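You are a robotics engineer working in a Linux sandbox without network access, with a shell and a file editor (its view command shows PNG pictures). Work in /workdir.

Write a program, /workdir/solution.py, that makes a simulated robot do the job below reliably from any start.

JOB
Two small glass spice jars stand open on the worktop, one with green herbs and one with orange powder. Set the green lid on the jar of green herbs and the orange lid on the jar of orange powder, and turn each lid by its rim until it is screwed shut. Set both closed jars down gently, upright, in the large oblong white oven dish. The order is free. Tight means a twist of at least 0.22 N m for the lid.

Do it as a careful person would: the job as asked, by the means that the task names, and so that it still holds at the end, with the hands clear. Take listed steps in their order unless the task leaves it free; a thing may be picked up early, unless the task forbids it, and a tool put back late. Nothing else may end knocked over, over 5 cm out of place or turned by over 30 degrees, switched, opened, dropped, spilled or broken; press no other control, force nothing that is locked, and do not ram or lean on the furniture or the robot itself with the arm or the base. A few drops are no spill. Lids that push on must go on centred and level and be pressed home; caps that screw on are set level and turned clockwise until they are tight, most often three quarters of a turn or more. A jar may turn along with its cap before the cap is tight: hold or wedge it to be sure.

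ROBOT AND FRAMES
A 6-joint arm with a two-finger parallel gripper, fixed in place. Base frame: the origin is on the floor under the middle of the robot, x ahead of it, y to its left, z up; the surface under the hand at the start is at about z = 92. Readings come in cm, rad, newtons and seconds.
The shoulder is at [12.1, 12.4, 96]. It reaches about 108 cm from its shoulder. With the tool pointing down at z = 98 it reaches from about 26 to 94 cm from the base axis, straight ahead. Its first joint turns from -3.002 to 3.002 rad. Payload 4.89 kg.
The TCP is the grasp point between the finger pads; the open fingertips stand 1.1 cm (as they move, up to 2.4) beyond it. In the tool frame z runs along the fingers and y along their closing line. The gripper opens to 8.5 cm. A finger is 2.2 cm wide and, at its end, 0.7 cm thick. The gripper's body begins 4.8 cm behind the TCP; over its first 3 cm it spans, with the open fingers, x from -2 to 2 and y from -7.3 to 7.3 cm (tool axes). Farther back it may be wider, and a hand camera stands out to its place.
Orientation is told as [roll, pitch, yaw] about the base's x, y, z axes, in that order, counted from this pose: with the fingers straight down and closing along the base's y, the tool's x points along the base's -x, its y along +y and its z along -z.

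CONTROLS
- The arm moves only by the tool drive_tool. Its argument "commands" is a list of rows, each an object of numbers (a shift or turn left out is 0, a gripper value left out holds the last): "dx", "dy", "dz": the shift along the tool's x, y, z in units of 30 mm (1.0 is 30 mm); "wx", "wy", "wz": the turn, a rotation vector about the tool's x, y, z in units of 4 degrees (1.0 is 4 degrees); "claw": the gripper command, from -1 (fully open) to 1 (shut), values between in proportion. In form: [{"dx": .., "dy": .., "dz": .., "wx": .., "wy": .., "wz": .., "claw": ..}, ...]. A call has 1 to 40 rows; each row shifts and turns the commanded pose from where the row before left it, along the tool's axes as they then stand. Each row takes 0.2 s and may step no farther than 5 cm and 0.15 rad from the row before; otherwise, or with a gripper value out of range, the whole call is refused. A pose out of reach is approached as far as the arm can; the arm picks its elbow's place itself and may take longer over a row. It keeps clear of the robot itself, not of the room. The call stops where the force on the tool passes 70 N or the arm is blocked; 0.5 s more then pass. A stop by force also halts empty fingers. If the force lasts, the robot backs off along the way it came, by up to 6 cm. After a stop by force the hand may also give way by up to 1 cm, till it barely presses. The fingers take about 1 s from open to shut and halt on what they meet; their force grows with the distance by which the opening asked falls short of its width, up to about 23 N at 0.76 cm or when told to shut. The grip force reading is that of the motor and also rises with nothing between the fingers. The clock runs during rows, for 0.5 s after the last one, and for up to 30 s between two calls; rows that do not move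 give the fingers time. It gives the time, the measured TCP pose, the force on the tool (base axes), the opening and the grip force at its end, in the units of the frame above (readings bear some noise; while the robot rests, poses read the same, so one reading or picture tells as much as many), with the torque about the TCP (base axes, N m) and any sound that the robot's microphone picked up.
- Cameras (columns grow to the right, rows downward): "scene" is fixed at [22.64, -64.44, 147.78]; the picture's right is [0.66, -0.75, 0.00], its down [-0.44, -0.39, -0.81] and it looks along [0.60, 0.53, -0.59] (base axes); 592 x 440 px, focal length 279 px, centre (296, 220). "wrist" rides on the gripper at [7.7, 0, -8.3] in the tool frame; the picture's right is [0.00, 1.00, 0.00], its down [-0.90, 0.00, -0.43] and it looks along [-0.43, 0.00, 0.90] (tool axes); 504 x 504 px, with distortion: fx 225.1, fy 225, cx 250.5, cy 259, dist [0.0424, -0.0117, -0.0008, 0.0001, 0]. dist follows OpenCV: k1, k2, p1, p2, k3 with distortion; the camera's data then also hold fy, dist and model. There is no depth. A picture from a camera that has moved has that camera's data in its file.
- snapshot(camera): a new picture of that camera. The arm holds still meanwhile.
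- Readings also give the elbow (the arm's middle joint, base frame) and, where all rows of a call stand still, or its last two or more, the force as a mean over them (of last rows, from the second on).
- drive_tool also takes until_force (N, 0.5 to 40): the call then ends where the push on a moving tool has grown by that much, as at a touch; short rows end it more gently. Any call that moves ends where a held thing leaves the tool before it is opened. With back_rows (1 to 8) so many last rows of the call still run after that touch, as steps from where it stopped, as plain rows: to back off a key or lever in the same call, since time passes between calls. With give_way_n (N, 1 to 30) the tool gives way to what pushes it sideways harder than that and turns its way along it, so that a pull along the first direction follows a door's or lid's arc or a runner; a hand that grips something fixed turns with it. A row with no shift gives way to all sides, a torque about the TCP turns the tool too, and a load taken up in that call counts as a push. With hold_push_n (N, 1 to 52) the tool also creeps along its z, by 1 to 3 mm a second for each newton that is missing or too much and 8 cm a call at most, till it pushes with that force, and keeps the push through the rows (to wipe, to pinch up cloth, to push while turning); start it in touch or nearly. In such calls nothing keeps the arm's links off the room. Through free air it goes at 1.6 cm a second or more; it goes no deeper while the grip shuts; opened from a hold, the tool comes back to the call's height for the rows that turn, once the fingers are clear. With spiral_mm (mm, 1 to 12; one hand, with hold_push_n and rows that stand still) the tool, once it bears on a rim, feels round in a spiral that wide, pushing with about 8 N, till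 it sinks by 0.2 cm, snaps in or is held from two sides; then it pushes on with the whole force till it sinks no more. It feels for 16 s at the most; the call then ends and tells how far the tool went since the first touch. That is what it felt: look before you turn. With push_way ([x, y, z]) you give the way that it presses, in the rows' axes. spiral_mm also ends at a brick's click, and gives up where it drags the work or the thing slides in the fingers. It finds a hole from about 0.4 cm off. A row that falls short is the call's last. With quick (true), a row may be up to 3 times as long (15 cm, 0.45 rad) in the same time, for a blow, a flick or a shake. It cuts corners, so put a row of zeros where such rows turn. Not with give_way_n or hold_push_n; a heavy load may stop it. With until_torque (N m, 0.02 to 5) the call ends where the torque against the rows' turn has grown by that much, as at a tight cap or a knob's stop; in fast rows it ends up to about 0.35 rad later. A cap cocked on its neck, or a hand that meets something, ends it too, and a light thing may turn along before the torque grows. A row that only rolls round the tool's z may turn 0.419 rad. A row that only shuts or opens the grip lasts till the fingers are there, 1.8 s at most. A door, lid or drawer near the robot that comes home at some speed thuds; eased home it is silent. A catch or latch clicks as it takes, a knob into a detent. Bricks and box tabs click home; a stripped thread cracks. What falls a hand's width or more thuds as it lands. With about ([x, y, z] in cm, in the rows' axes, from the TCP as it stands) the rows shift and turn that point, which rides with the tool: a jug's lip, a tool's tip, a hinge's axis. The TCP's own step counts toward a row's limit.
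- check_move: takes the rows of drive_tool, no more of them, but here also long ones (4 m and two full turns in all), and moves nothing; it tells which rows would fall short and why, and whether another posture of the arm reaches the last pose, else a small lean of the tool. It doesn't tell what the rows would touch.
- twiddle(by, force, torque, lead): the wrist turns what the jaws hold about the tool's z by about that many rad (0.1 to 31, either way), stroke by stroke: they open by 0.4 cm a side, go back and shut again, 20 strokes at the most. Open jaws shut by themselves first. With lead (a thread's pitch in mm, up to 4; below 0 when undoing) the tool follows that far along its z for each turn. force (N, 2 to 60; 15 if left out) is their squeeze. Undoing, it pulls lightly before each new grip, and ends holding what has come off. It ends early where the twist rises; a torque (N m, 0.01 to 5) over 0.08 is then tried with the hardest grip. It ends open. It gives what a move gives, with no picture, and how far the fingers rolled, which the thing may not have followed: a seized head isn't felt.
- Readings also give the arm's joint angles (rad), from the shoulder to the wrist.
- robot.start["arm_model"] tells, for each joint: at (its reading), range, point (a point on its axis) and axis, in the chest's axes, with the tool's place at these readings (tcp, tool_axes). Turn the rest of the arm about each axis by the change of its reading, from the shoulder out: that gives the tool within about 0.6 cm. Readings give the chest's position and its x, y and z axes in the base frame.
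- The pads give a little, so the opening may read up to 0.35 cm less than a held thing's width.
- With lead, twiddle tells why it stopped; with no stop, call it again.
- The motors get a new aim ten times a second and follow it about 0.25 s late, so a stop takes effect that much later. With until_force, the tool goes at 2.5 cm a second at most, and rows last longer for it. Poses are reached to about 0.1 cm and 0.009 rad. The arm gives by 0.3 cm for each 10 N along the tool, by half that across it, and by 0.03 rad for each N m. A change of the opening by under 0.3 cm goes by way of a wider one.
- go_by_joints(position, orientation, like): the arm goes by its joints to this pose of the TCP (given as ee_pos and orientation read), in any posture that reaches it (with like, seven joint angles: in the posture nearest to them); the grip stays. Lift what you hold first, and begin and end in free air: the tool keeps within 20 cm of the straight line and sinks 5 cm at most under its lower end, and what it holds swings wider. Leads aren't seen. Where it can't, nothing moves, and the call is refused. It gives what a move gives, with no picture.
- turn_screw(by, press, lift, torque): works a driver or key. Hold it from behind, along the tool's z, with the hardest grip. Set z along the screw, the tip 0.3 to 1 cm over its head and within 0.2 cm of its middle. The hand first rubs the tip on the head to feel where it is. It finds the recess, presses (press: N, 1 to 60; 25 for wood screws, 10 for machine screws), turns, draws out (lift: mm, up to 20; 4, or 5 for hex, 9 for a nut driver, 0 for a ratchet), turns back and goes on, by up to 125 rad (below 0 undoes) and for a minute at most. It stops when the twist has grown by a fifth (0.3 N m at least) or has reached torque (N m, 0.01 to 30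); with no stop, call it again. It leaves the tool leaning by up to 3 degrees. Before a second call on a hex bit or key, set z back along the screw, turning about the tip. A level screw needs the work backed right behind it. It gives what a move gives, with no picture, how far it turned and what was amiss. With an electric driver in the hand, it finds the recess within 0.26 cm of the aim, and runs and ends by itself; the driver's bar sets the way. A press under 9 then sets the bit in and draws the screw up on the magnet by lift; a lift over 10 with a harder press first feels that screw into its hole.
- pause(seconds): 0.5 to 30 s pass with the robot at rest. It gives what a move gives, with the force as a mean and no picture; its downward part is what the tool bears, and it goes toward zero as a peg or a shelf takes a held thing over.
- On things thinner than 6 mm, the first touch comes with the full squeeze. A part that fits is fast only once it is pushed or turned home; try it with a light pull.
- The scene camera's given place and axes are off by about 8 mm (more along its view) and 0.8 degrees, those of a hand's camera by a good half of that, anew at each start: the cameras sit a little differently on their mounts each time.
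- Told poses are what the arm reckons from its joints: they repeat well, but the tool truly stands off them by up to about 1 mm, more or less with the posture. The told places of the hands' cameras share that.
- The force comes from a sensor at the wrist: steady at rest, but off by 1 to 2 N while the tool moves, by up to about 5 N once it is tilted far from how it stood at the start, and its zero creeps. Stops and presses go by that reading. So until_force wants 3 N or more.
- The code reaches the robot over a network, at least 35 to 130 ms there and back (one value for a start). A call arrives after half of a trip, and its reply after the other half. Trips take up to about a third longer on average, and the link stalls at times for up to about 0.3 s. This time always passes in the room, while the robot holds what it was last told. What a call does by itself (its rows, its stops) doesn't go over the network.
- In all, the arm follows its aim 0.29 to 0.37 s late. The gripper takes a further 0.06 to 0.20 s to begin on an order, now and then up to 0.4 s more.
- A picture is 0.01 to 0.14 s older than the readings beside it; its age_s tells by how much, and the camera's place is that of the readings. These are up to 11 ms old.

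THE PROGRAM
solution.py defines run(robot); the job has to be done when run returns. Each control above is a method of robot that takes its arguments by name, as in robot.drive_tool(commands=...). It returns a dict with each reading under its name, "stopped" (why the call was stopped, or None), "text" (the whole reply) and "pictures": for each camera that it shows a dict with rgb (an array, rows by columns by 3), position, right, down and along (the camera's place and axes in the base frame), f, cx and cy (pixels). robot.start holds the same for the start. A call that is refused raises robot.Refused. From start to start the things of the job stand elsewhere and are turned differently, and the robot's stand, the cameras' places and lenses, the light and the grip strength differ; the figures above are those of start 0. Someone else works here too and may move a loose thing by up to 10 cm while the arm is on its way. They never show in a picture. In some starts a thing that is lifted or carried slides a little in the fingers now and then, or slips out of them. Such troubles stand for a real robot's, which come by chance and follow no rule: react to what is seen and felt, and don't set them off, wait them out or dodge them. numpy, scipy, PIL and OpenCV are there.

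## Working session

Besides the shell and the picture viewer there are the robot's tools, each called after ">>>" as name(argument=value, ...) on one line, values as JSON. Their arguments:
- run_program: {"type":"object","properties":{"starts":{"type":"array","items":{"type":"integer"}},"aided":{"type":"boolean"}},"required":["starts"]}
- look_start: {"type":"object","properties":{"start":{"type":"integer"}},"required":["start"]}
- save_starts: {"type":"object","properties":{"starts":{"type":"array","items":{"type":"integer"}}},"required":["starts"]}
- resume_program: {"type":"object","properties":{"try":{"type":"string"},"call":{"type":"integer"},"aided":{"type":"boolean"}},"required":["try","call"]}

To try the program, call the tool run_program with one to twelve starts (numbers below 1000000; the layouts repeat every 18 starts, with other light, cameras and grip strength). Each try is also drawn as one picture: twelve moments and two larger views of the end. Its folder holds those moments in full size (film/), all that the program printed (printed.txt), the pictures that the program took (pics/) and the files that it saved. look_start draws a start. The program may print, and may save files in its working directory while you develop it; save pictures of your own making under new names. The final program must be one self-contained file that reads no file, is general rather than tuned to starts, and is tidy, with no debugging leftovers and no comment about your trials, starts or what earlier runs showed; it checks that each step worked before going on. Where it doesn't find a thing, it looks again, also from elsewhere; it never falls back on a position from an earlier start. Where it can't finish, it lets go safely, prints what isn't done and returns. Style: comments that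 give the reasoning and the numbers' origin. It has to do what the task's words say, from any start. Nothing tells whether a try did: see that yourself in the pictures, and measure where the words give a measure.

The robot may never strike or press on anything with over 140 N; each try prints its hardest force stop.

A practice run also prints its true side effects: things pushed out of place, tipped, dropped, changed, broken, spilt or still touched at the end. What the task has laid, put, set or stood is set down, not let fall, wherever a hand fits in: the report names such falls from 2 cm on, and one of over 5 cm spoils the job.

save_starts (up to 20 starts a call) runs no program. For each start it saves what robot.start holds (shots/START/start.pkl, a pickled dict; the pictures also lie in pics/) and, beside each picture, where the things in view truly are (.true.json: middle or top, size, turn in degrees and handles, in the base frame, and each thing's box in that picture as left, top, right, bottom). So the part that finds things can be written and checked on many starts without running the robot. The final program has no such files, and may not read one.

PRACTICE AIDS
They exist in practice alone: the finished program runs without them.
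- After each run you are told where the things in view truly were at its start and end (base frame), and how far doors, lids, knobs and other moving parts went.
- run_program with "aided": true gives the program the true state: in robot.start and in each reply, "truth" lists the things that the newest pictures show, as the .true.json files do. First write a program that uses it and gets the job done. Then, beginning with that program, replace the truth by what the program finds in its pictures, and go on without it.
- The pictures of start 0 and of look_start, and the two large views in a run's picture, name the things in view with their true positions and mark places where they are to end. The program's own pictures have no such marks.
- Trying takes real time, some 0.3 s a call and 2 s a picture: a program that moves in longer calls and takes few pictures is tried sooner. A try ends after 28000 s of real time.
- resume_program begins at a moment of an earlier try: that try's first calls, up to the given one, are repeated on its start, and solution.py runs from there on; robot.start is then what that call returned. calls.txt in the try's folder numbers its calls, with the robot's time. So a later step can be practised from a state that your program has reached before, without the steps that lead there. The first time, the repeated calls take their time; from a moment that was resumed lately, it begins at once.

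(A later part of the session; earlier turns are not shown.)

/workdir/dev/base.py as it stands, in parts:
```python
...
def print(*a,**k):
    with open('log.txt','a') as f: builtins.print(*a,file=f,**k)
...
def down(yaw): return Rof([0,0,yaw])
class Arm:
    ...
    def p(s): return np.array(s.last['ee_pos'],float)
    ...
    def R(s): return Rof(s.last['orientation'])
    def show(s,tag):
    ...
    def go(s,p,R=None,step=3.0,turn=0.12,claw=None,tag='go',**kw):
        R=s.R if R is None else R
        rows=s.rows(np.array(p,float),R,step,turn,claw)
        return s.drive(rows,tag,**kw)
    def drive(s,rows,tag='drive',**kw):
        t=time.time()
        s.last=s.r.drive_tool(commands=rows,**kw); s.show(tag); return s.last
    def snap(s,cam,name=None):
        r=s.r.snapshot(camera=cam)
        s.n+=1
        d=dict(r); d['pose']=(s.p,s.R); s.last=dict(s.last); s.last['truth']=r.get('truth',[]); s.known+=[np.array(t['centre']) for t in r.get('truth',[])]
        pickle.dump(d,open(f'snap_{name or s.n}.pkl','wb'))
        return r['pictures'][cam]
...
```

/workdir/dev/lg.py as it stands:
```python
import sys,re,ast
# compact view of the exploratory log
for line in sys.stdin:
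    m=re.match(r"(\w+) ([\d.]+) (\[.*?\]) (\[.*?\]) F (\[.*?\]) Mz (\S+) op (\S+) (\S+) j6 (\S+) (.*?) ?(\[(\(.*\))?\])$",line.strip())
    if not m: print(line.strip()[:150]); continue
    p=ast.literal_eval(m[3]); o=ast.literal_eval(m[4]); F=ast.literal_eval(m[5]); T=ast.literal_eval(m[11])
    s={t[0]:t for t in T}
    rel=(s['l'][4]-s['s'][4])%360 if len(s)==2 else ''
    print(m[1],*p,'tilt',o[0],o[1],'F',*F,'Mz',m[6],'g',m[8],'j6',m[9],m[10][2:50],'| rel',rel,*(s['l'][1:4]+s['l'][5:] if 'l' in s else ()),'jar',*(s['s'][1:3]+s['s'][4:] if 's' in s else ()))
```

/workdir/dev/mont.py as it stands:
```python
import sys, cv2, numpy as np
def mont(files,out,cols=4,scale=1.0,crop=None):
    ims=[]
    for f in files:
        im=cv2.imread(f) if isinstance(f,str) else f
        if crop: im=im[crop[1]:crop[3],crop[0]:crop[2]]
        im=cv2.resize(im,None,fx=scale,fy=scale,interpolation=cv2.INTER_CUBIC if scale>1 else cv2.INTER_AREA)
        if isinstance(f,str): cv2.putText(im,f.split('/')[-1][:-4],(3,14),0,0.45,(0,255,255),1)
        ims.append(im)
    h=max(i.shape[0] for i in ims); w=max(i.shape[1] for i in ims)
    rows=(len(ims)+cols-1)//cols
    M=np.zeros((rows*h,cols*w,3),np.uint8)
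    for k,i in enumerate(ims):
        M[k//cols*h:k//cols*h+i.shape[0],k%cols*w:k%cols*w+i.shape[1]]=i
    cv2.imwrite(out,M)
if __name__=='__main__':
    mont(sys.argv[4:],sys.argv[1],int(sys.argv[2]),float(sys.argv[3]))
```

```bash
cd /workdir; grep -n "" runs/006_start0/log.txt | grep -n "turn\|close" | cut -c1-60; sed -n 33,42p runs/006_start0/calls.txt
cat dev/base.py > solution.py; cat >> solution.py <<'EOF'
def claw(w): return 1-2*w/8.5
def run(robot):
    a=Arm(robot); a.show('start')
    D=np.array([64.3,-43.6]); yaw=np.radians(147); u=np.array([np.cos(yaw),np.sin(yaw)]); v=np.array([-u[1],u[0]])
    a.go(a.p+[0,0,8],tag='lift')
    a.go([*D,111],down(-0.6),tag='carry'); a.snap('wrist')
    a.go([*D,104.5],down(-0.6),tag='down')
    a.go([*D,102],down(-0.6),step=0.2,until_force=4,tag='touch')
    a.drive([{}]*4,'push',hold_push_n=26)
    for i in range(3): a.drive([{'wz':1.5}]*3,'tight',hold_push_n=26)
    a.drive([{}]*5,'relax',hold_push_n=2)
    a.go(a.p+[0,0,0.3],down(-1.0),tag='lift'); z=a.p[2]
    a.go([*(D+6*v),z],down(-0.576),tag='side')
    for k in range(14):
        a.go([*(D+(6.4+0.4*k)*v),z],down(-0.576),tag='probe'); print('   v',(a.p[:2]-D)@v,np.array(a.last['ft_force'][:2])@v,a.last['moment'],[t for t in a.last['truth'] if t['name']=='oven dish'][0]['centre'])
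        if np.hypot(*a.last['ft_force'][:2])>8: break
    a.snap('wrist'); a.snap('scene')
EOF
```

```text
15:15:close 30.6 [75.68, 6.47, 94.45] [-0.002, 0.0, 0.002] F
23:23:close 43.5 [75.05, -2.38, 103.21] [-0.007, -0.003, 2.4
25:25:turn 50.8 [75.06, -2.47, 102.92] [0.002, -0.002, -2.06
29:29:close 57.0 [75.01, -2.43, 102.9] [-0.002, -0.002, 0.03
33 41.4 s drive_tool
34 43.5 s drive_tool
35 44.6 s drive_tool
36 50.8 s drive_tool
37 52.1 s drive_tool
38 53.0 s drive_tool
39 54.9 s drive_tool
40 57.0 s drive_tool
41 58.1 s drive_tool
42 59.5 s drive_tool
```

>>> resume_program(try="runs/006_start0", call=40, aided=true)

```text
start 0: the program ran to its end; ended at 84 s after 21 calls; force stops 0; side effects: spice jar/cap is still touched; picture: runs/007_start0/film.png
truly, at the start (base frame, cm): spice jar middle [81.4, -14.1, 97.0], turned -74.0 degrees; spice jar middle [75.0, -2.4, 97.0], turned -159.0 degrees; oven dish middle [64.3, -43.6, 95.0], turned 147.0 degrees
truly, at the end (base frame, cm): spice jar middle [59.6, -50.7, 97.8], turned 160.0 degrees; oven dish middle [63.9, -44.3, 95.0], turned 146.0 degrees; lid middle [59.6, -51.0, 102.2], turned 21.0 degrees; sweet pepper tuna can ring pull middle [91.6, -60.4, 100.4], turned to -0.0 degrees (shut 0.0, open 95.0); sweet pepper tuna can lid middle [92.4, -60.7, 100.2], turned -51.0 degrees; ring-pull sweet pepper tuna can middle [92.4, -60.7, 98.4], turned -51.0 degrees; ring-pull hot pepper tuna can middle [92.4, -60.7, 94.1], turned -47.0 degrees; unsalted corn tuna can lid middle [98.8, -64.9, 95.9], turned -49.0 degrees; ring-pull unsalted corn tuna can middle [98.8, -64.9, 94.1], turned -49.0 degrees
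truly, parts that move: sweet pepper tuna can ring pull turns from 0 (shut) to 95 (open) degrees: -0 at the start, -0 to -0 on the way, -0 at the end
```

```bash
cd /workdir; d=$(ls -d runs/* | tail -1); cat $d/log.txt | python3 dev/lg.py | grep -v MOVED; python3 dev/mont.py dev/o.png 3 1 $(ls $d/pics/*.png | tail -3)
```

```text
start 75.01 -2.44 102.88 tilt -0.001 -0.002 F 0.3 0.0 0.3 Mz 0.0 g 22.1 j6 -0.269  | rel 221.0 75.0 -2.5 101.5 1 jar 75.0 -2.5 -164.0 1
lift 75.04 -2.43 110.86 tilt -0.001 0.0 F -0.6 0.1 -1.8 Mz 0.0 g 22.3 j6 -0.269  | rel 221.0 75.1 -2.5 109.4 1 jar 75.1 -2.5 -164.0 1
carry 64.25 -43.55 111.14 tilt -0.005 0.0 F -1.1 -0.1 -1.6 Mz 0.01 g 22.6 j6 -0.223  | rel 221.0 64.2 -43.6 109.7 1 jar 64.2 -43.6 159.0 1
down 64.27 -43.57 104.5 tilt 0.003 -0.002 F 0.6 -0.4 -1.0 Mz 0.0 g 22.9 j6 -0.227  | rel 221.0 64.3 -43.6 103.1 0 jar 64.2 -43.6 159.0 0
touch 64.26 -43.6 103.49 tilt 0.003 -0.002 F -0.8 -0.6 0.2 Mz 0.01 g 22.6 j6 -0.227 stopped in row 8: the force on the tool changed  | rel 221.0 64.3 -43.6 102.1 0 jar 64.2 -43.6 159.0 0
push 64.24 -43.61 103.46 tilt 0.004 -0.009 F -1.7 1.1 24.5 Mz 0.02 g 22.2 j6 -0.229  | rel 221.0 64.2 -43.7 102.1 0 jar 64.2 -43.7 159.0 0
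tight 64.37 -43.58 103.44 tilt 0.002 -0.008 F -0.6 1.0 24.6 Mz 0.15 g 22.7 j6 0.079  | rel 221.0 64.4 -43.6 102.1 0 jar 64.4 -43.6 142.0 0
tight 64.32 -43.62 103.44 tilt 0.003 -0.011 F 0.2 -1.3 24.3 Mz 0.15 g 23.1 j6 0.393  | rel 221.0 64.3 -43.7 102.1 0 jar 64.3 -43.7 124.0 0
tight 64.34 -43.61 103.44 tilt 0.005 -0.01 F 0.2 -0.4 23.7 Mz 0.15 g 22.9 j6 0.707  | rel 221.0 64.3 -43.7 102.1 0 jar 64.3 -43.7 106.0 0
relax 64.29 -43.59 103.46 tilt 0.0 -0.003 F -0.7 -0.8 1.2 Mz 0.01 g 22.2 j6 0.712  | rel 222.0 64.3 -43.7 102.1 0 jar 64.2 -43.6 105.0 0
lift 64.29 -43.59 103.7 tilt 0.005 0.002 F -0.5 -0.1 -1.6 Mz 0.0 g 22.4 j6 0.176  | rel 221.0 64.3 -43.6 102.3 1 jar 64.3 -43.6 136.0 1
side 61.06 -48.64 103.68 tilt 0.0 0.002 F -0.7 0.7 -1.6 Mz 0.01 g 22.3 j6 -0.33  | rel 221.0 61.1 -48.7 102.3 1 jar 61.0 -48.7 161.0 1
probe 60.77 -48.9 103.68 tilt 0.0 0.002 F -0.2 0.4 -1.1 Mz -0.01 g 22.6 j6 -0.335  | rel 222.0 60.8 -48.9 102.3 1 jar 60.7 -48.9 160.0 1
v 6.367529803713787 -0.22654042017516413 [-0.06, -0.02, -0.01] [64.3, -43.6, 95.0]
probe 60.62 -49.35 103.74 tilt -0.002 0.002 F -0.3 -0.3 -1.0 Mz 0.01 g 22.2 j6 -0.34  | rel 222.0 60.6 -49.4 102.4 1 jar 60.5 -49.4 160.0 1
v 6.826627414541488 0.41499288088813535 [0.04, -0.03, 0.01] [64.3, -43.6, 95.0]
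probe 60.39 -49.68 103.69 tilt -0.004 -0.007 F 0.6 -0.6 -0.9 Mz 0.0 g 22.3 j6 -0.354  | rel 221.0 60.4 -49.7 102.3 0 jar 60.3 -49.8 161.0 0
v 7.228655680016931 0.17641891975823798 [0.09, 0.09, 0.0] [64.3, -43.6, 95.0]
probe 60.18 -49.85 103.77 tilt 0.005 0.002 F -0.4 1.0 -1.0 Mz 0.0 g 22.2 j6 -0.353  | rel 222.0 60.2 -49.9 102.4 1 jar 60.1 -49.9 160.0 1
v 7.485603873920811 -0.620814953939413 [-0.08, -0.07, 0.0] [64.3, -43.6, 95.0]
probe 60.1 -50.09 103.77 tilt 0.023 0.002 F 3.9 6.5 2.8 Mz -0.01 g 22.4 j6 -0.361  | rel 222.0 60.1 -50.1 102.4 2 jar 60.1 -50.0 160.0 2
v 7.7304559330289155 -7.575450928203862 [0.63, -0.44, -0.01] [64.3, -43.6, 95.0]
probe 59.6 -50.7 103.71 tilt -0.005 -0.005 F 3.6 4.6 1.2 Mz 0.01 g 22.5 j6 -0.365  | rel 221.0 59.6 -50.8 102.2 2 jar 59.6 -50.6 160.0 2
v 8.514364496983138 -5.818585138603048 [0.44, -0.29, 0.01] [63.9, -44.3, 95.0]
probe 59.63 -50.93 103.7 tilt 0.009 0.003 F 4.9 7.1 2.6 Mz 0.0 g 22.6 j6 -0.363  | rel 221.0 59.6 -51.0 102.2 3 jar 59.6 -50.7 160.0 3
v 8.69091955656013 -8.623292303986144 [0.71, -0.47, 0.0] [63.9, -44.3, 95.0]
```

View /workdir/dev/o.png

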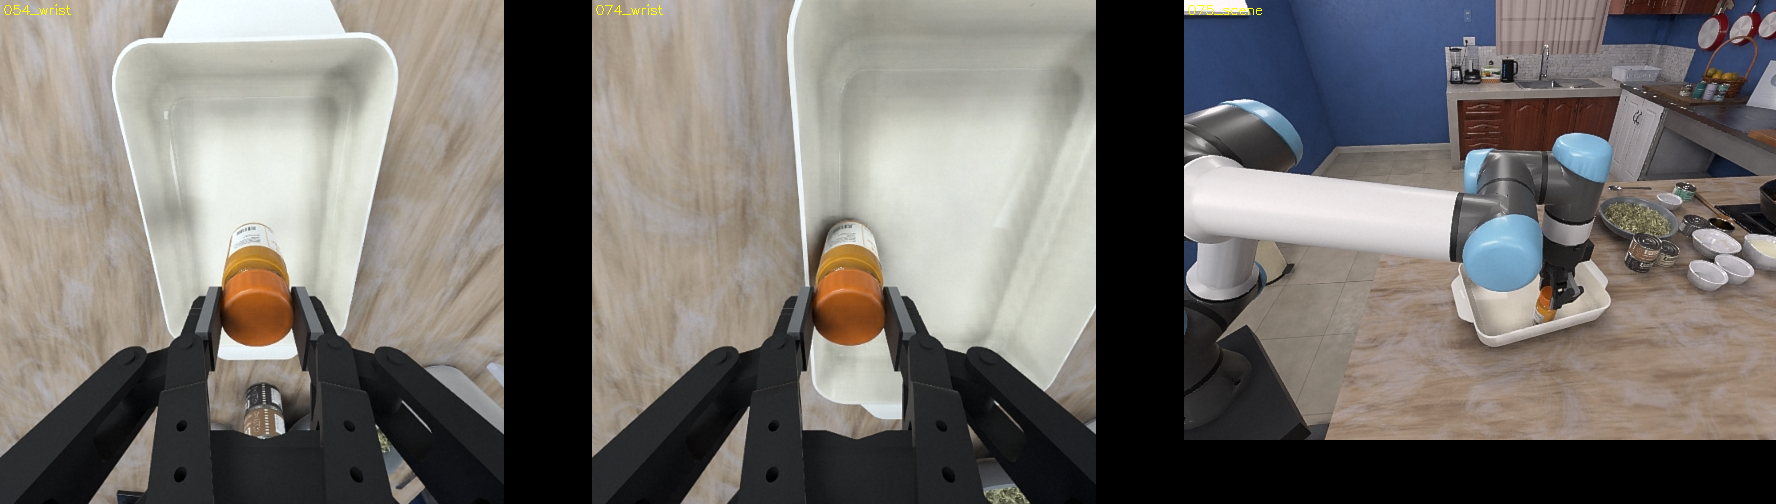

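```bash
cd /workdir; ls . dev runs; cat dev/base.py | head -70
```

```text
.:
dev
pics
runs
shots
solution.py
start0

dev:
base.py
lg.py
m_scene_0.png
m_scene_1.png
m_scene_2.png
m_wrist_0.png
m_wrist_1.png
m_wrist_2.png
mont.py
o.png
t1.py

runs:
002_start1
003_start1
004_start1
005_start0
005_start2
005_start3
005_start4
005_start5
005_start6
005_start7
005_start8
006_start0
006_start14
006_start4
006_start5
006_start7
006_start9
007_start0
import numpy as np, cv2, pickle, time, builtins
def print(*a,**k):
    with open('log.txt','a') as f: builtins.print(*a,file=f,**k)
from scipy.spatial.transform import Rotation as Rot
R0=np.diag([-1.,1,-1])
def Rof(o): return Rot.from_euler('xyz',o).as_matrix()@R0
def down(yaw): return Rof([0,0,yaw])
class Arm:
    def __init__(s,robot): s.r=robot; s.last=robot.start; s.n=0; s.known=[]
    @property
    def p(s): return np.array(s.last['ee_pos'],float)
    @property
    def R(s): return Rof(s.last['orientation'])
    def show(s,tag):
        l=s.last
        ls=l['text'].split('\n'); ex=[x[:110] for x in ls if x.split(':')[0] not in ('time','ee_pos','orientation','ft_force','moment','opening','finger_force','joint angles','elbow','chest position','chest axes','mean force',"joints allow a turn about the tool's z of")]
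        print(tag,l['time'],l['ee_pos'],l['orientation'],'F',l['ft_force'],'Mz',l['moment'][2],'op',l['opening'],l['finger_force'],'j6',l['joint angles'][-1],ex or '',end=' ')
        out=[(t['name'][0],*t['centre'],t['yaw'],t['tilt']) for t in l.get('truth',[]) if t['name'] in ('lid','spice jar') and np.hypot(*(np.array(t['centre'][:2])-s.p[:2]))<3]
        print(out)
        cur={}
        for t in l.get('truth',[]):
            if t['name'] not in ('lid','spice jar','oven dish'): continue
            c=np.array(t['centre'])
            if s.known and np.hypot(*(c[:2]-s.p[:2]))>3 and min(np.linalg.norm(c-k) for k in s.known)>0.5: print('   !!MOVED',t['name'],t['centre'],t['yaw'],t['tilt'])
        s.known=s.known+[np.array(t['centre']) for t in l.get('truth',[])]
    def rows(s,p,R,step=3.0,turn=0.12,claw=None):
        p0,Ra=s.p,s.R
        rv=Rot.from_matrix(Ra.T@R).as_rotvec()
        n=int(max(1,np.ceil(np.linalg.norm(p-p0)/step),np.ceil(np.linalg.norm(rv)/turn)))
        out=[]
        for i in range(n):
            Ri=Ra@Rot.from_rotvec(rv*i/n).as_matrix()
            d=Ri.T@(p-p0)/n/3; w=np.degrees(rv/n)/4
            r=dict(dx=d[0],dy=d[1],dz=d[2],wx=w[0],wy=w[1],wz=w[2])
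            if claw is not None: r['claw']=claw
            out.append({k:float(v) for k,v in r.items()})
        return out
    def go(s,p,R=None,step=3.0,turn=0.12,claw=None,tag='go',**kw):
        R=s.R if R is None else R
        rows=s.rows(np.array(p,float),R,step,turn,claw)
        return s.drive(rows,tag,**kw)
    def drive(s,rows,tag='drive',**kw):
        t=time.time()
        s.last=s.r.drive_tool(commands=rows,**kw); s.show(tag); return s.last
    def snap(s,cam,name=None):
        r=s.r.snapshot(camera=cam)
        s.n+=1
        d=dict(r); d['pose']=(s.p,s.R); s.last=dict(s.last); s.last['truth']=r.get('truth',[]); s.known+=[np.array(t['centre']) for t in r.get('truth',[])]
        pickle.dump(d,open(f'snap_{name or s.n}.pkl','wb'))
        return r['pictures'][cam]
def tr(a,near=None):
    out=[]
    for t in a.last.get('truth',[]):
        if np.hypot(*(np.array(t['centre'][:2])-a.p[:2]))<6:
            out.append((t['name'][:3],t['centre'],t['yaw'],t['tilt']))
    print('     ',out,'rel',(out[1][2]-out[0][2])%360 if len(out)>1 else '')
def extra(a):
    ls=a.last['text'].split('\n')
    k=[i for i,l in enumerate(ls) if l.startswith('chest axes')][0]
    print('      >>',ls[k+1:], [l for l in ls[:k] if l.split(':')[0] not in ('time','ee_pos','orientation','ft_force','moment','opening','finger_force','joint angles','elbow','chest position',"joints allow a turn about the tool's z of")])
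```

```bash
cd /workdir; sed -n 40,47p runs/007_start0/calls.txt
cat dev/base.py > solution.py; cat >> solution.py <<'EOF'
def claw(w): return 1-2*w/8.5
def run(robot):
    a=Arm(robot); a.show('start')
    D=np.array([64.3,-43.6]); yaw=np.radians(147); u=np.array([np.cos(yaw),np.sin(yaw)]); v=np.array([-u[1],u[0]])
    d=(u+v)/np.sqrt(2); h=np.arctan2(d[1],d[0])-np.pi/2-np.pi   # closing axis along the diagonal
    h=(h+np.pi)%(2*np.pi)-np.pi+0.2
    def rep():
        q=a.p[:2]-D; F=np.array(a.last['ft_force'][:2]); print('      uv',np.round([q@u,q@v],2),'Fuv',np.round([F@u,F@v],1),[(t['centre'],t['yaw']) for t in a.last['truth'] if t['name']=='oven dish'])
    a.go([*(D+9*u+5*v),103.7],down(h),tag='go')
    a.go([*(D+15*u+5*v),103.7],down(h),step=0.2,until_force=3,tag='probeu'); rep(); U=(a.p[:2]-D)@u
    a.go([*(D+9*u+5*v),103.7],down(h),tag='go')
    a.go([*(D+9*u+9*v),103.7],down(h),step=0.2,until_force=3,tag='probev'); rep(); V=(a.p[:2]-D)@v
    c=D+U*u+V*v
    a.go([*(c-2*d),103.7],down(h),tag='go')
    a.go([*(c+d),103.7],down(h),step=0.2,until_force=3,tag='probed'); rep()
    a.go([*a.p[:2],102],down(h),step=0.15,until_force=4,tag='touch')
    a.drive([{}]*4,'push',hold_push_n=25); rep()
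    for k in range(7):
        s=a.R.T@np.array([*d,0])*0.25/3
        a.drive([{'dx':float(s[0]),'dy':float(s[1]),'wz':1.0},{'wz':1.0},{'wz':1.0}],'tight',hold_push_n=25); rep()
    a.snap('wrist')
EOF
```

```text
40 57.0 s drive_tool
41 58.4 s drive_tool
42 62.9 s drive_tool
43 63.0 s snapshot
44 65.2 s drive_tool
45 67.3 s drive_tool
46 68.8 s drive_tool
47 70.2 s drive_tool
```

>>> resume_program(try="runs/007_start0", call=44, aided=true)

```text
start 0: the program ran to its end; ended at 91 s after 16 calls; force stops 0; side effects: spice jar is still touched; spice jar/cap is still touched; picture: runs/008_start0/film.png
truly, at the start (base frame, cm): spice jar middle [81.4, -14.1, 97.0], turned -74.0 degrees; spice jar middle [75.0, -2.4, 97.0], turned -159.0 degrees; oven dish middle [64.3, -43.6, 95.0], turned 147.0 degrees
truly, at the end (base frame, cm): spice jar middle [50.7, -44.2, 97.8], turned 47.0 degrees; oven dish middle [64.3, -43.6, 95.0], turned 147.0 degrees; lid middle [49.4, -43.9, 102.1], turned -97.0 degrees
truly, parts that move: sweet pepper tuna can ring pull turns from 0 (shut) to 95 (open) degrees: -0 at the start, -0 to -0 on the way, -0 at the end
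```

```bash
cd /workdir; d=$(ls -d runs/* | tail -1); cat $d/log.txt | python3 dev/lg.py | grep -v "MOVED\|^go" | sed 's/stopped in row.*|/STOP |/'
```

```text
start 64.25 -43.58 104.49 tilt 0.004 -0.002 F 0.6 -0.4 -1.0 Mz 0.0 g 22.0 j6 -0.227  | rel 221.0 64.3 -43.6 103.1 0 jar 64.2 -43.6 159.0 0
probeu 51.85 -41.56 103.73 tilt 0.0 0.0 F 0.1 -0.1 -1.9 Mz 0.0 g 22.6 j6 0.202 STOP | rel 221.0 51.8 -41.6 102.3 0 jar 51.8 -41.6 127.0 0
uv [11.55  5.07] Fuv [-0.1  0. ] [([64.3, -43.6, 95.0], 147.0)]
probev 52.75 -44.93 103.68 tilt 0.002 0.0 F -0.1 0.5 -0.2 Mz 0.0 g 22.6 j6 0.192 STOP | rel 221.0 52.7 -45.0 102.3 1 jar 52.7 -44.9 127.0 1
uv [8.96 7.41] Fuv [ 0.4 -0.4] [([64.3, -43.6, 95.0], 147.0)]
probed 51.11 -43.43 103.71 tilt 0.003 0.0 F 0.4 0.0 -1.0 Mz 0.0 g 22.4 j6 0.175 STOP | rel 221.0 51.1 -43.5 102.3 1 jar 51.1 -43.4 127.0 1
uv [11.15  7.04] Fuv [-0.3 -0.2] [([64.3, -43.6, 95.0], 147.0)]
touch 51.16 -43.38 103.49 tilt 0.003 -0.002 F 0.6 -0.3 0.6 Mz 0.01 g 22.6 j6 0.175 STOP | rel 221.0 51.1 -43.5 102.1 0 jar 51.1 -43.4 127.0 0
push 51.12 -43.38 103.47 tilt 0.005 -0.007 F 0.4 4.1 22.8 Mz -0.01 g 22.9 j6 0.175  | rel 221.0 51.1 -43.4 102.1 0 jar 51.1 -43.4 127.0 0
uv [11.17  6.99] Fuv [ 1.9 -3.7] [([64.3, -43.6, 95.0], 147.0)]
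tight 51.06 -43.54 103.48 tilt 0.014 -0.016 F 6.9 -0.2 21.3 Mz 0.13 g 22.9 j6 0.377  | rel 222.0 51.1 -43.6 102.1 1 jar 51.2 -43.6 115.0 1
uv [11.14  7.16] Fuv [-5.9 -3.6] [([64.3, -43.6, 95.0], 147.0)]
tight 50.93 -43.61 103.48 tilt 0.024 -0.016 F 8.4 -0.4 22.1 Mz 0.2 g 23.0 j6 0.574  | rel 218.0 50.9 -43.7 102.1 2 jar 51.1 -43.7 107.0 2
uv [11.21  7.29] Fuv [-7.3 -4.2] [([64.3, -43.6, 95.0], 147.0)]
tight 50.59 -43.65 103.42 tilt 0.026 -0.01 F 6.4 -0.9 21.5 Mz 0.18 g 22.6 j6 0.787  | rel 218.0 50.6 -43.7 102.2 5 jar 51.0 -43.8 95.0 5
uv [11.47  7.51] Fuv [-5.9 -2.7] [([64.3, -43.6, 95.0], 147.0)]
tight 50.32 -43.66 103.3 tilt 0.017 -0.01 F 4.1 0.0 22.0 Mz 0.2 g 23.4 j6 0.997  | rel 217.0 50.3 -43.7 102.2 8 jar 50.9 -43.9 84.0 8
uv [11.69  7.66] Fuv [-3.4 -2.2] [([64.3, -43.6, 95.0], 147.0)]
tight 49.94 -43.79 103.21 tilt 0.019 -0.01 F 2.1 -1.1 22.3 Mz 0.12 g 22.5 j6 1.204  | rel 217.0 50.0 -43.8 102.2 11 jar 50.8 -44.0 72.0 11
uv [11.94  7.98] Fuv [-2.4 -0.2] [([64.3, -43.6, 95.0], 147.0)]
tight 49.65 -43.82 103.12 tilt 0.019 -0.005 F 0.8 -0.2 22.5 Mz 0.17 g 22.6 j6 1.405  | rel 217.0 49.7 -43.8 102.1 14 jar 50.7 -44.1 59.0 14
uv [12.17  8.16] Fuv [-0.8 -0.3] [([64.3, -43.6, 95.0], 147.0)]
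tight 49.38 -43.87 103.01 tilt 0.014 0.003 F -0.6 1.1 22.5 Mz 0.09 g 22.5 j6 1.609  | rel 216.0 49.4 -43.9 102.1 17 jar 50.7 -44.2 47.0 17
uv [12.37  8.35] Fuv [ 1.1 -0.6] [([64.3, -43.6, 95.0], 147.0)]
```

```bash
cd /workdir; cat dev/base.py > solution.py; cat >> solution.py <<'EOF'
def claw(w): return 1-2*w/8.5
def run(robot):
    a=Arm(robot); a.show('start')
    D=np.array([64.3,-43.6]); yaw=np.radians(147); u=np.array([np.cos(yaw),np.sin(yaw)]); v=np.array([-u[1],u[0]])
    d=v; h=-0.576+0.2
    def rep():
        q=a.p[:2]-D; F=np.array(a.last['ft_force'][:2]); print('      uv',np.round([q@u,q@v],2),'Fuv',np.round([F@u,F@v],1),[(t['centre'],t['yaw']) for t in a.last['truth'] if t['name']=='oven dish'])
    a.go(a.p+[0,0,0.5],tag='go')
    a.go([*(D-20*v+3*u),103.3],down(h),tag='go'); a.snap('wrist')
    a.go([*(D-14.5*v),103.3],down(h),tag='go')
    a.go([*(D-12*v),103.3],down(h),step=0.15,until_force=3,tag='probe'); rep()
    a.go([*a.p[:2],102],down(h),step=0.15,until_force=4,tag='touch')
    a.drive([{}]*4,'push',hold_push_n=26); rep()
    for k in range(8):
        s=a.R.T@np.array([*d,0])*0.05/3
        a.drive([{'dx':float(s[0]),'dy':float(s[1]),'wz':0.8}]*3,'tight',hold_push_n=26); rep()
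    a.snap('wrist')
EOF
```

```text
(no output)
```

>>> resume_program(try="runs/006_start0", call=40, aided=true)

```text
start 0: the program ran to its end; ended at 79 s after 16 calls; force stops 0; side effects: spice jar/cap is still touched; picture: runs/009_start0/film.png
truly, at the start (base frame, cm): spice jar middle [81.4, -14.1, 97.0], turned -74.0 degrees; spice jar middle [75.0, -2.4, 97.0], turned -159.0 degrees; oven dish middle [64.3, -43.6, 95.0], turned 147.0 degrees
truly, at the end (base frame, cm): spice jar middle [81.4, -14.1, 97.0], turned -74.0 degrees; spice jar middle [71.1, -33.6, 97.0], turned 101.0 degrees; oven dish middle [63.5, -44.3, 95.0], turned 148.0 degrees; lid middle [71.1, -33.5, 101.5], turned -43.0 degrees; sweet pepper tuna can ring pull middle [91.6, -60.4, 100.4], turned to -0.0 degrees (shut 0.0, open 95.0); sweet pepper tuna can lid middle [92.4, -60.7, 100.2], turned -51.0 degrees; ring-pull sweet pepper tuna can middle [92.4, -60.7, 98.4], turned -51.0 degrees; measuring jug middle [105.5, -33.2, 98.3], turned -51.0 degrees; ring-pull hot pepper tuna can middle [92.4, -60.7, 94.1], turned -47.0 degrees; unsalted corn tuna can lid middle [98.8, -64.9, 95.9], turned -49.0 degrees; ring-pull unsalted corn tuna can middle [98.8, -64.9, 94.1], turned -49.0 degrees; grey bowl middle [108.4, -54.7, 94.8], turned -45.0 degrees
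truly, parts that move: sweet pepper tuna can ring pull turns from 0 (shut) to 95 (open) degrees: -0 at the start, -0 to -0 on the way, -0 at the end
```

```bash
cd /workdir; d=$(ls -d runs/* | tail -1); cat $d/log.txt | python3 dev/lg.py | grep -v "MOVED\|^go" | sed 's/stopped in row.*|/STOP |/'
cat dev/base.py > solution.py; cat >> solution.py <<'EOF'
def claw(w): return 1-2*w/8.5
def run(robot):
    a=Arm(robot); a.show('start')
    D=np.array([64.3,-43.6,0]); yaw=np.radians(147); u=np.array([np.cos(yaw),np.sin(yaw),0]); v=np.array([-u[1],u[0],0]); Z=np.array([0,0,1.])
    def rep():
        q=a.p-D; F=np.array(a.last['ft_force']); print('      uv',np.round([q@u,q@v],2),'Fuv',np.round([F@u,F@v],1),'Mt',np.round(a.R.T@a.last['moment'],2),[(t['centre'],t['yaw']) for t in a.last['truth'] if t['name']=='oven dish'])
    t=np.radians(30); ax=np.sin(t)*v-np.cos(t)*Z      # tool z
    y=u if u@a.R[:,1]>0 else -u
    y=-u
    R=np.stack([np.cross(y,ax),y,ax],1)@Rot.from_rotvec([0,0,-0.2]).as_matrix()
    foot=D+v*(9.85-2.15*np.cos(t))+Z*(92.6+2.15*np.sin(t)); L=10.88
    a.go(a.p+[0,0,3],tag='go')
    a.go(foot-ax*(L+1.5)+Z*0.3,R,tag='go'); rep()
    a.go(a.p+v*2.5,R,step=0.15,until_force=3,tag='probe'); rep()
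    a.go(a.p-Z*2.5,R,step=0.15,until_force=3,tag='probe'); rep()
    a.drive([{}]*5,'push',hold_push_n=26); rep()
    for k in range(6):
        a.drive([{'wz':0.8}]*3,'tight',hold_push_n=26); rep()
    a.snap('wrist')
EOF
```

```text
start 75.01 -2.44 102.88 tilt -0.001 -0.002 F 0.3 0.0 0.3 Mz 0.0 g 22.1 j6 -0.269  | rel 221.0 75.0 -2.5 101.5 1 jar 75.0 -2.5 -164.0 1
probe 71.52 -32.49 103.31 tilt 0.003 0.0 F 0.2 0.9 -2.4 Mz 0.01 g 22.6 j6 -0.267 STOP | rel 221.0 71.5 -32.5 101.9 0 jar 71.5 -32.5 172.0 0
uv [ -0.   -13.25] Fuv [ 0.3 -0.9] [([64.3, -43.6, 95.0], 147.0)]
touch 71.49 -32.45 102.85 tilt 0.0 -0.003 F -0.2 -0.1 0.9 Mz 0.01 g 22.5 j6 -0.274 STOP | rel 222.0 71.5 -32.5 101.5 1 jar 71.5 -32.5 172.0 1
push 71.57 -32.5 102.84 tilt -0.001 -0.012 F -1.8 0.6 24.2 Mz 0.01 g 22.6 j6 -0.274  | rel 222.0 71.6 -32.6 101.5 0 jar 71.5 -32.6 172.0 1
uv [ -0.05 -13.27] Fuv [1.8 0.5] [([64.3, -43.6, 95.0], 147.0)]
tight 71.55 -32.57 102.84 tilt 0.004 -0.021 F 2.5 0.6 23.4 Mz 0.09 g 22.8 j6 -0.113  | rel 221.0 71.6 -32.6 101.5 0 jar 71.6 -32.6 163.0 0
uv [ -0.07 -13.2 ] Fuv [-1.8 -1.9] [([64.3, -43.6, 95.0], 147.0)]
tight 71.59 -32.62 102.84 tilt 0.004 -0.019 F 5.5 3.4 25.3 Mz 0.24 g 22.3 j6 0.049  | rel 217.0 71.6 -32.7 101.5 0 jar 71.6 -32.7 158.0 0
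uv [ -0.13 -13.18] Fuv [-2.8 -5.8] [([64.3, -43.6, 95.0], 147.0)]
tight 71.58 -32.77 102.85 tilt 0.009 -0.019 F 7.4 4.5 23.1 Mz 0.16 g 22.3 j6 0.216  | rel 216.0 71.6 -32.8 101.5 0 jar 71.6 -32.8 149.0 0
uv [ -0.21 -13.05] Fuv [-3.8 -7.8] [([64.2, -43.7, 95.0], 147.0)]
tight 71.47 -32.91 102.85 tilt 0.012 -0.023 F 8.1 1.6 25.6 Mz 0.12 g 22.6 j6 0.382  | rel 217.0 71.5 -33.0 101.5 1 jar 71.6 -33.0 139.0 1
uv [ -0.19 -12.87] Fuv [-5.9 -5.8] [([64.1, -43.8, 95.0], 147.0)]
tight 71.38 -33.04 102.86 tilt 0.012 -0.021 F 6.6 1.7 25.9 Mz 0.19 g 22.5 j6 0.548  | rel 216.0 71.4 -33.1 101.5 1 jar 71.5 -33.1 130.0 1
uv [ -0.19 -12.71] Fuv [-4.6 -5. ] [([64.0, -43.9, 95.0], 147.0)]
tight 71.25 -33.19 102.82 tilt 0.014 -0.016 F 5.5 0.2 23.1 Mz 0.09 g 22.8 j6 0.717  | rel 216.0 71.3 -33.3 101.5 1 jar 71.3 -33.3 120.0 1
uv [ -0.16 -12.52] Fuv [-4.5 -3.2] [([63.8, -44.1, 95.0], 148.0)]
tight 71.17 -33.32 102.84 tilt 0.016 -0.016 F 6.8 0.7 23.8 Mz 0.14 g 22.6 j6 0.88  | rel 217.0 71.2 -33.4 101.5 1 jar 71.2 -33.4 110.0 1
uv [ -0.16 -12.36] Fuv [-5.3 -4.3] [([63.6, -44.2, 95.0], 148.0)]
tight 71.07 -33.43 102.82 tilt 0.017 -0.012 F 5.4 0.5 25.7 Mz 0.21 g 22.7 j6 1.045  | rel 216.0 71.1 -33.5 101.5 1 jar 71.1 -33.6 101.0 1
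uv [ -0.14 -12.22] Fuv [-4.3 -3.4] [([63.5, -44.3, 95.0], 148.0)]
```

>>> resume_program(try="runs/007_start0", call=44, aided=true)

```text
start 0: the program ran to its end; ended at 84 s after 12 calls; force stops 0; side effects: spice jar/cap is still touched; picture: runs/010_start0/film.png
truly, at the start (base frame, cm): spice jar middle [81.4, -14.1, 97.0], turned -74.0 degrees; spice jar middle [75.0, -2.4, 97.0], turned -159.0 degrees; oven dish middle [64.3, -43.6, 95.0], turned 147.0 degrees
truly, at the end (base frame, cm): spice jar middle [60.8, -48.9, 97.8], turned 29.0 degrees; oven dish middle [64.3, -43.6, 95.0], turned 147.0 degrees; lid middle [61.5, -47.7, 102.1], turned -111.0 degrees; sweet pepper tuna can ring pull middle [91.6, -60.4, 100.4], turned to -0.0 degrees (shut 0.0, open 95.0); sweet pepper tuna can lid middle [92.4, -60.7, 100.2], turned -51.0 degrees; ring-pull sweet pepper tuna can middle [92.4, -60.7, 98.4], turned -51.0 degrees; ring-pull hot pepper tuna can middle [92.4, -60.7, 94.1], turned -47.0 degrees; unsalted corn tuna can lid middle [98.8, -64.9, 95.9], turned -49.0 degrees; ring-pull unsalted corn tuna can middle [98.8, -64.9, 94.1], turned -49.0 degrees
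truly, parts that move: sweet pepper tuna can ring pull turns from 0 (shut) to 95 (open) degrees: -0 at the start, -0 to -0 on the way, -0 at the end
```

```bash
cd /workdir; d=$(ls -d runs/* | tail -1); cat $d/log.txt | sed 's/<3/<9/' | python3 dev/lg.py | grep -v "MOVED\|^go" | sed 's/stopped in row.*|/STOP |/'; grep "MOVED spice" $d/log.txt | tail -2
```

```text
start 64.25 -43.58 104.49 tilt 0.004 -0.002 F 0.6 -0.4 -1.0 Mz 0.0 g 22.0 j6 -0.227  | rel 221.0 64.3 -43.6 103.1 0 jar 64.2 -43.6 159.0 0
uv [-0.11  1.74] Fuv [ 0.  -1.2] Mt [ 0.04 -0.08 -0.05] [([64.3, -43.6, 95.0], 147.0)]
probe 62.62 -46.21 104.72 tilt -0.122 -0.508 F 0.8 2.5 -1.8 Mz 0.05 g 22.3 j6 1.223 STOP | rel  62.2 -46.9 103.5 29 jar
uv [-0.01  3.1 ] Fuv [ 0.7 -2.5] Mt [-0.02 -0.08 -0.04] [([64.3, -43.6, 95.0], 147.0)]
probe 62.72 -46.14 104.13 tilt -0.122 -0.508 F 0.8 2.2 -2.0 Mz 0.07 g 22.7 j6 1.225 STOP | rel  62.3 -46.8 102.9 29 jar
uv [-0.06  2.99] Fuv [ 0.5 -2.3] Mt [-0.06 -0.08 -0.04] [([64.3, -43.6, 95.0], 147.0)]
push 62.31 -46.76 103.14 tilt -0.108 -0.513 F 5.4 10.0 15.9 Mz 0.06 g 22.5 j6 1.208  | rel 221.0 61.9 -47.4 102.0 21 jar 60.9 -48.8 82.0 21
uv [-0.05  3.73] Fuv [  0.9 -11.3] Mt [ 0.04 -0.14 -0.08] [([64.3, -43.6, 95.0], 147.0)]
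tight 62.12 -46.93 103.14 tilt -0.022 -0.531 F 0.9 8.8 21.6 Mz 0.05 g 22.4 j6 1.372  | rel 221.0 61.7 -47.6 102.0 20 jar 60.8 -48.8 73.0 20
uv [0.01 3.98] Fuv [ 4.  -7.9] Mt [ 0.2  -0.1  -0.18] [([64.3, -43.6, 95.0], 147.0)]
tight 62.07 -46.9 103.11 tilt 0.068 -0.527 F 1.0 10.3 23.5 Mz 0.09 g 23.2 j6 1.539  | rel 221.0 61.6 -47.6 102.0 19 jar 60.8 -48.8 65.0 19
uv [0.07 3.98] Fuv [ 4.8 -9.2] Mt [ 0.28 -0.26 -0.29] [([64.3, -43.6, 95.0], 147.0)]
tight 62.06 -46.93 103.09 tilt 0.163 -0.506 F 0.3 10.1 22.3 Mz 0.03 g 23.1 j6 1.71  | rel 221.0 61.6 -47.6 102.0 19 jar 60.8 -48.8 55.0 19
uv [0.06 4.01] Fuv [ 5.2 -8.6] Mt [ 0.35 -0.3  -0.28] [([64.3, -43.6, 95.0], 147.0)]
tight 62.07 -47.03 103.0 tilt 0.262 -0.468 F 1.6 8.4 21.6 Mz 0.16 g 22.7 j6 1.871  | rel 221.0 61.6 -47.7 102.0 19 jar 60.9 -48.9 46.0 19
uv [0.   4.09] Fuv [ 3.2 -7.9] Mt [-0.08 -0.18 -0.19] [([64.3, -43.6, 95.0], 147.0)]
tight 62.07 -47.1 102.92 tilt 0.34 -0.415 F 3.0 8.2 23.1 Mz 0.1 g 22.8 j6 2.04  | rel 220.0 61.6 -47.7 102.0 19 jar 60.9 -48.9 38.0 19
uv [-0.04  4.15] Fuv [ 2.  -8.5] Mt [-0.11 -0.41 -0.21] [([64.3, -43.6, 95.0], 147.0)]
tight 62.04 -47.18 102.88 tilt 0.4 -0.358 F 1.7 7.3 21.0 Mz 0.1 g 22.6 j6 2.206  | rel 220.0 61.5 -47.7 102.1 18 jar 60.8 -48.9 29.0 18
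uv [-0.05  4.23] Fuv [ 2.6 -7. ] Mt [-0.05 -0.22 -0.19] [([64.3, -43.6, 95.0], 147.0)]
   !!MOVED spice jar [60.9, -48.7, 99.6] 85.0 29
   !!MOVED spice jar [61.0, -48.6, 99.0] 85.0 29
```

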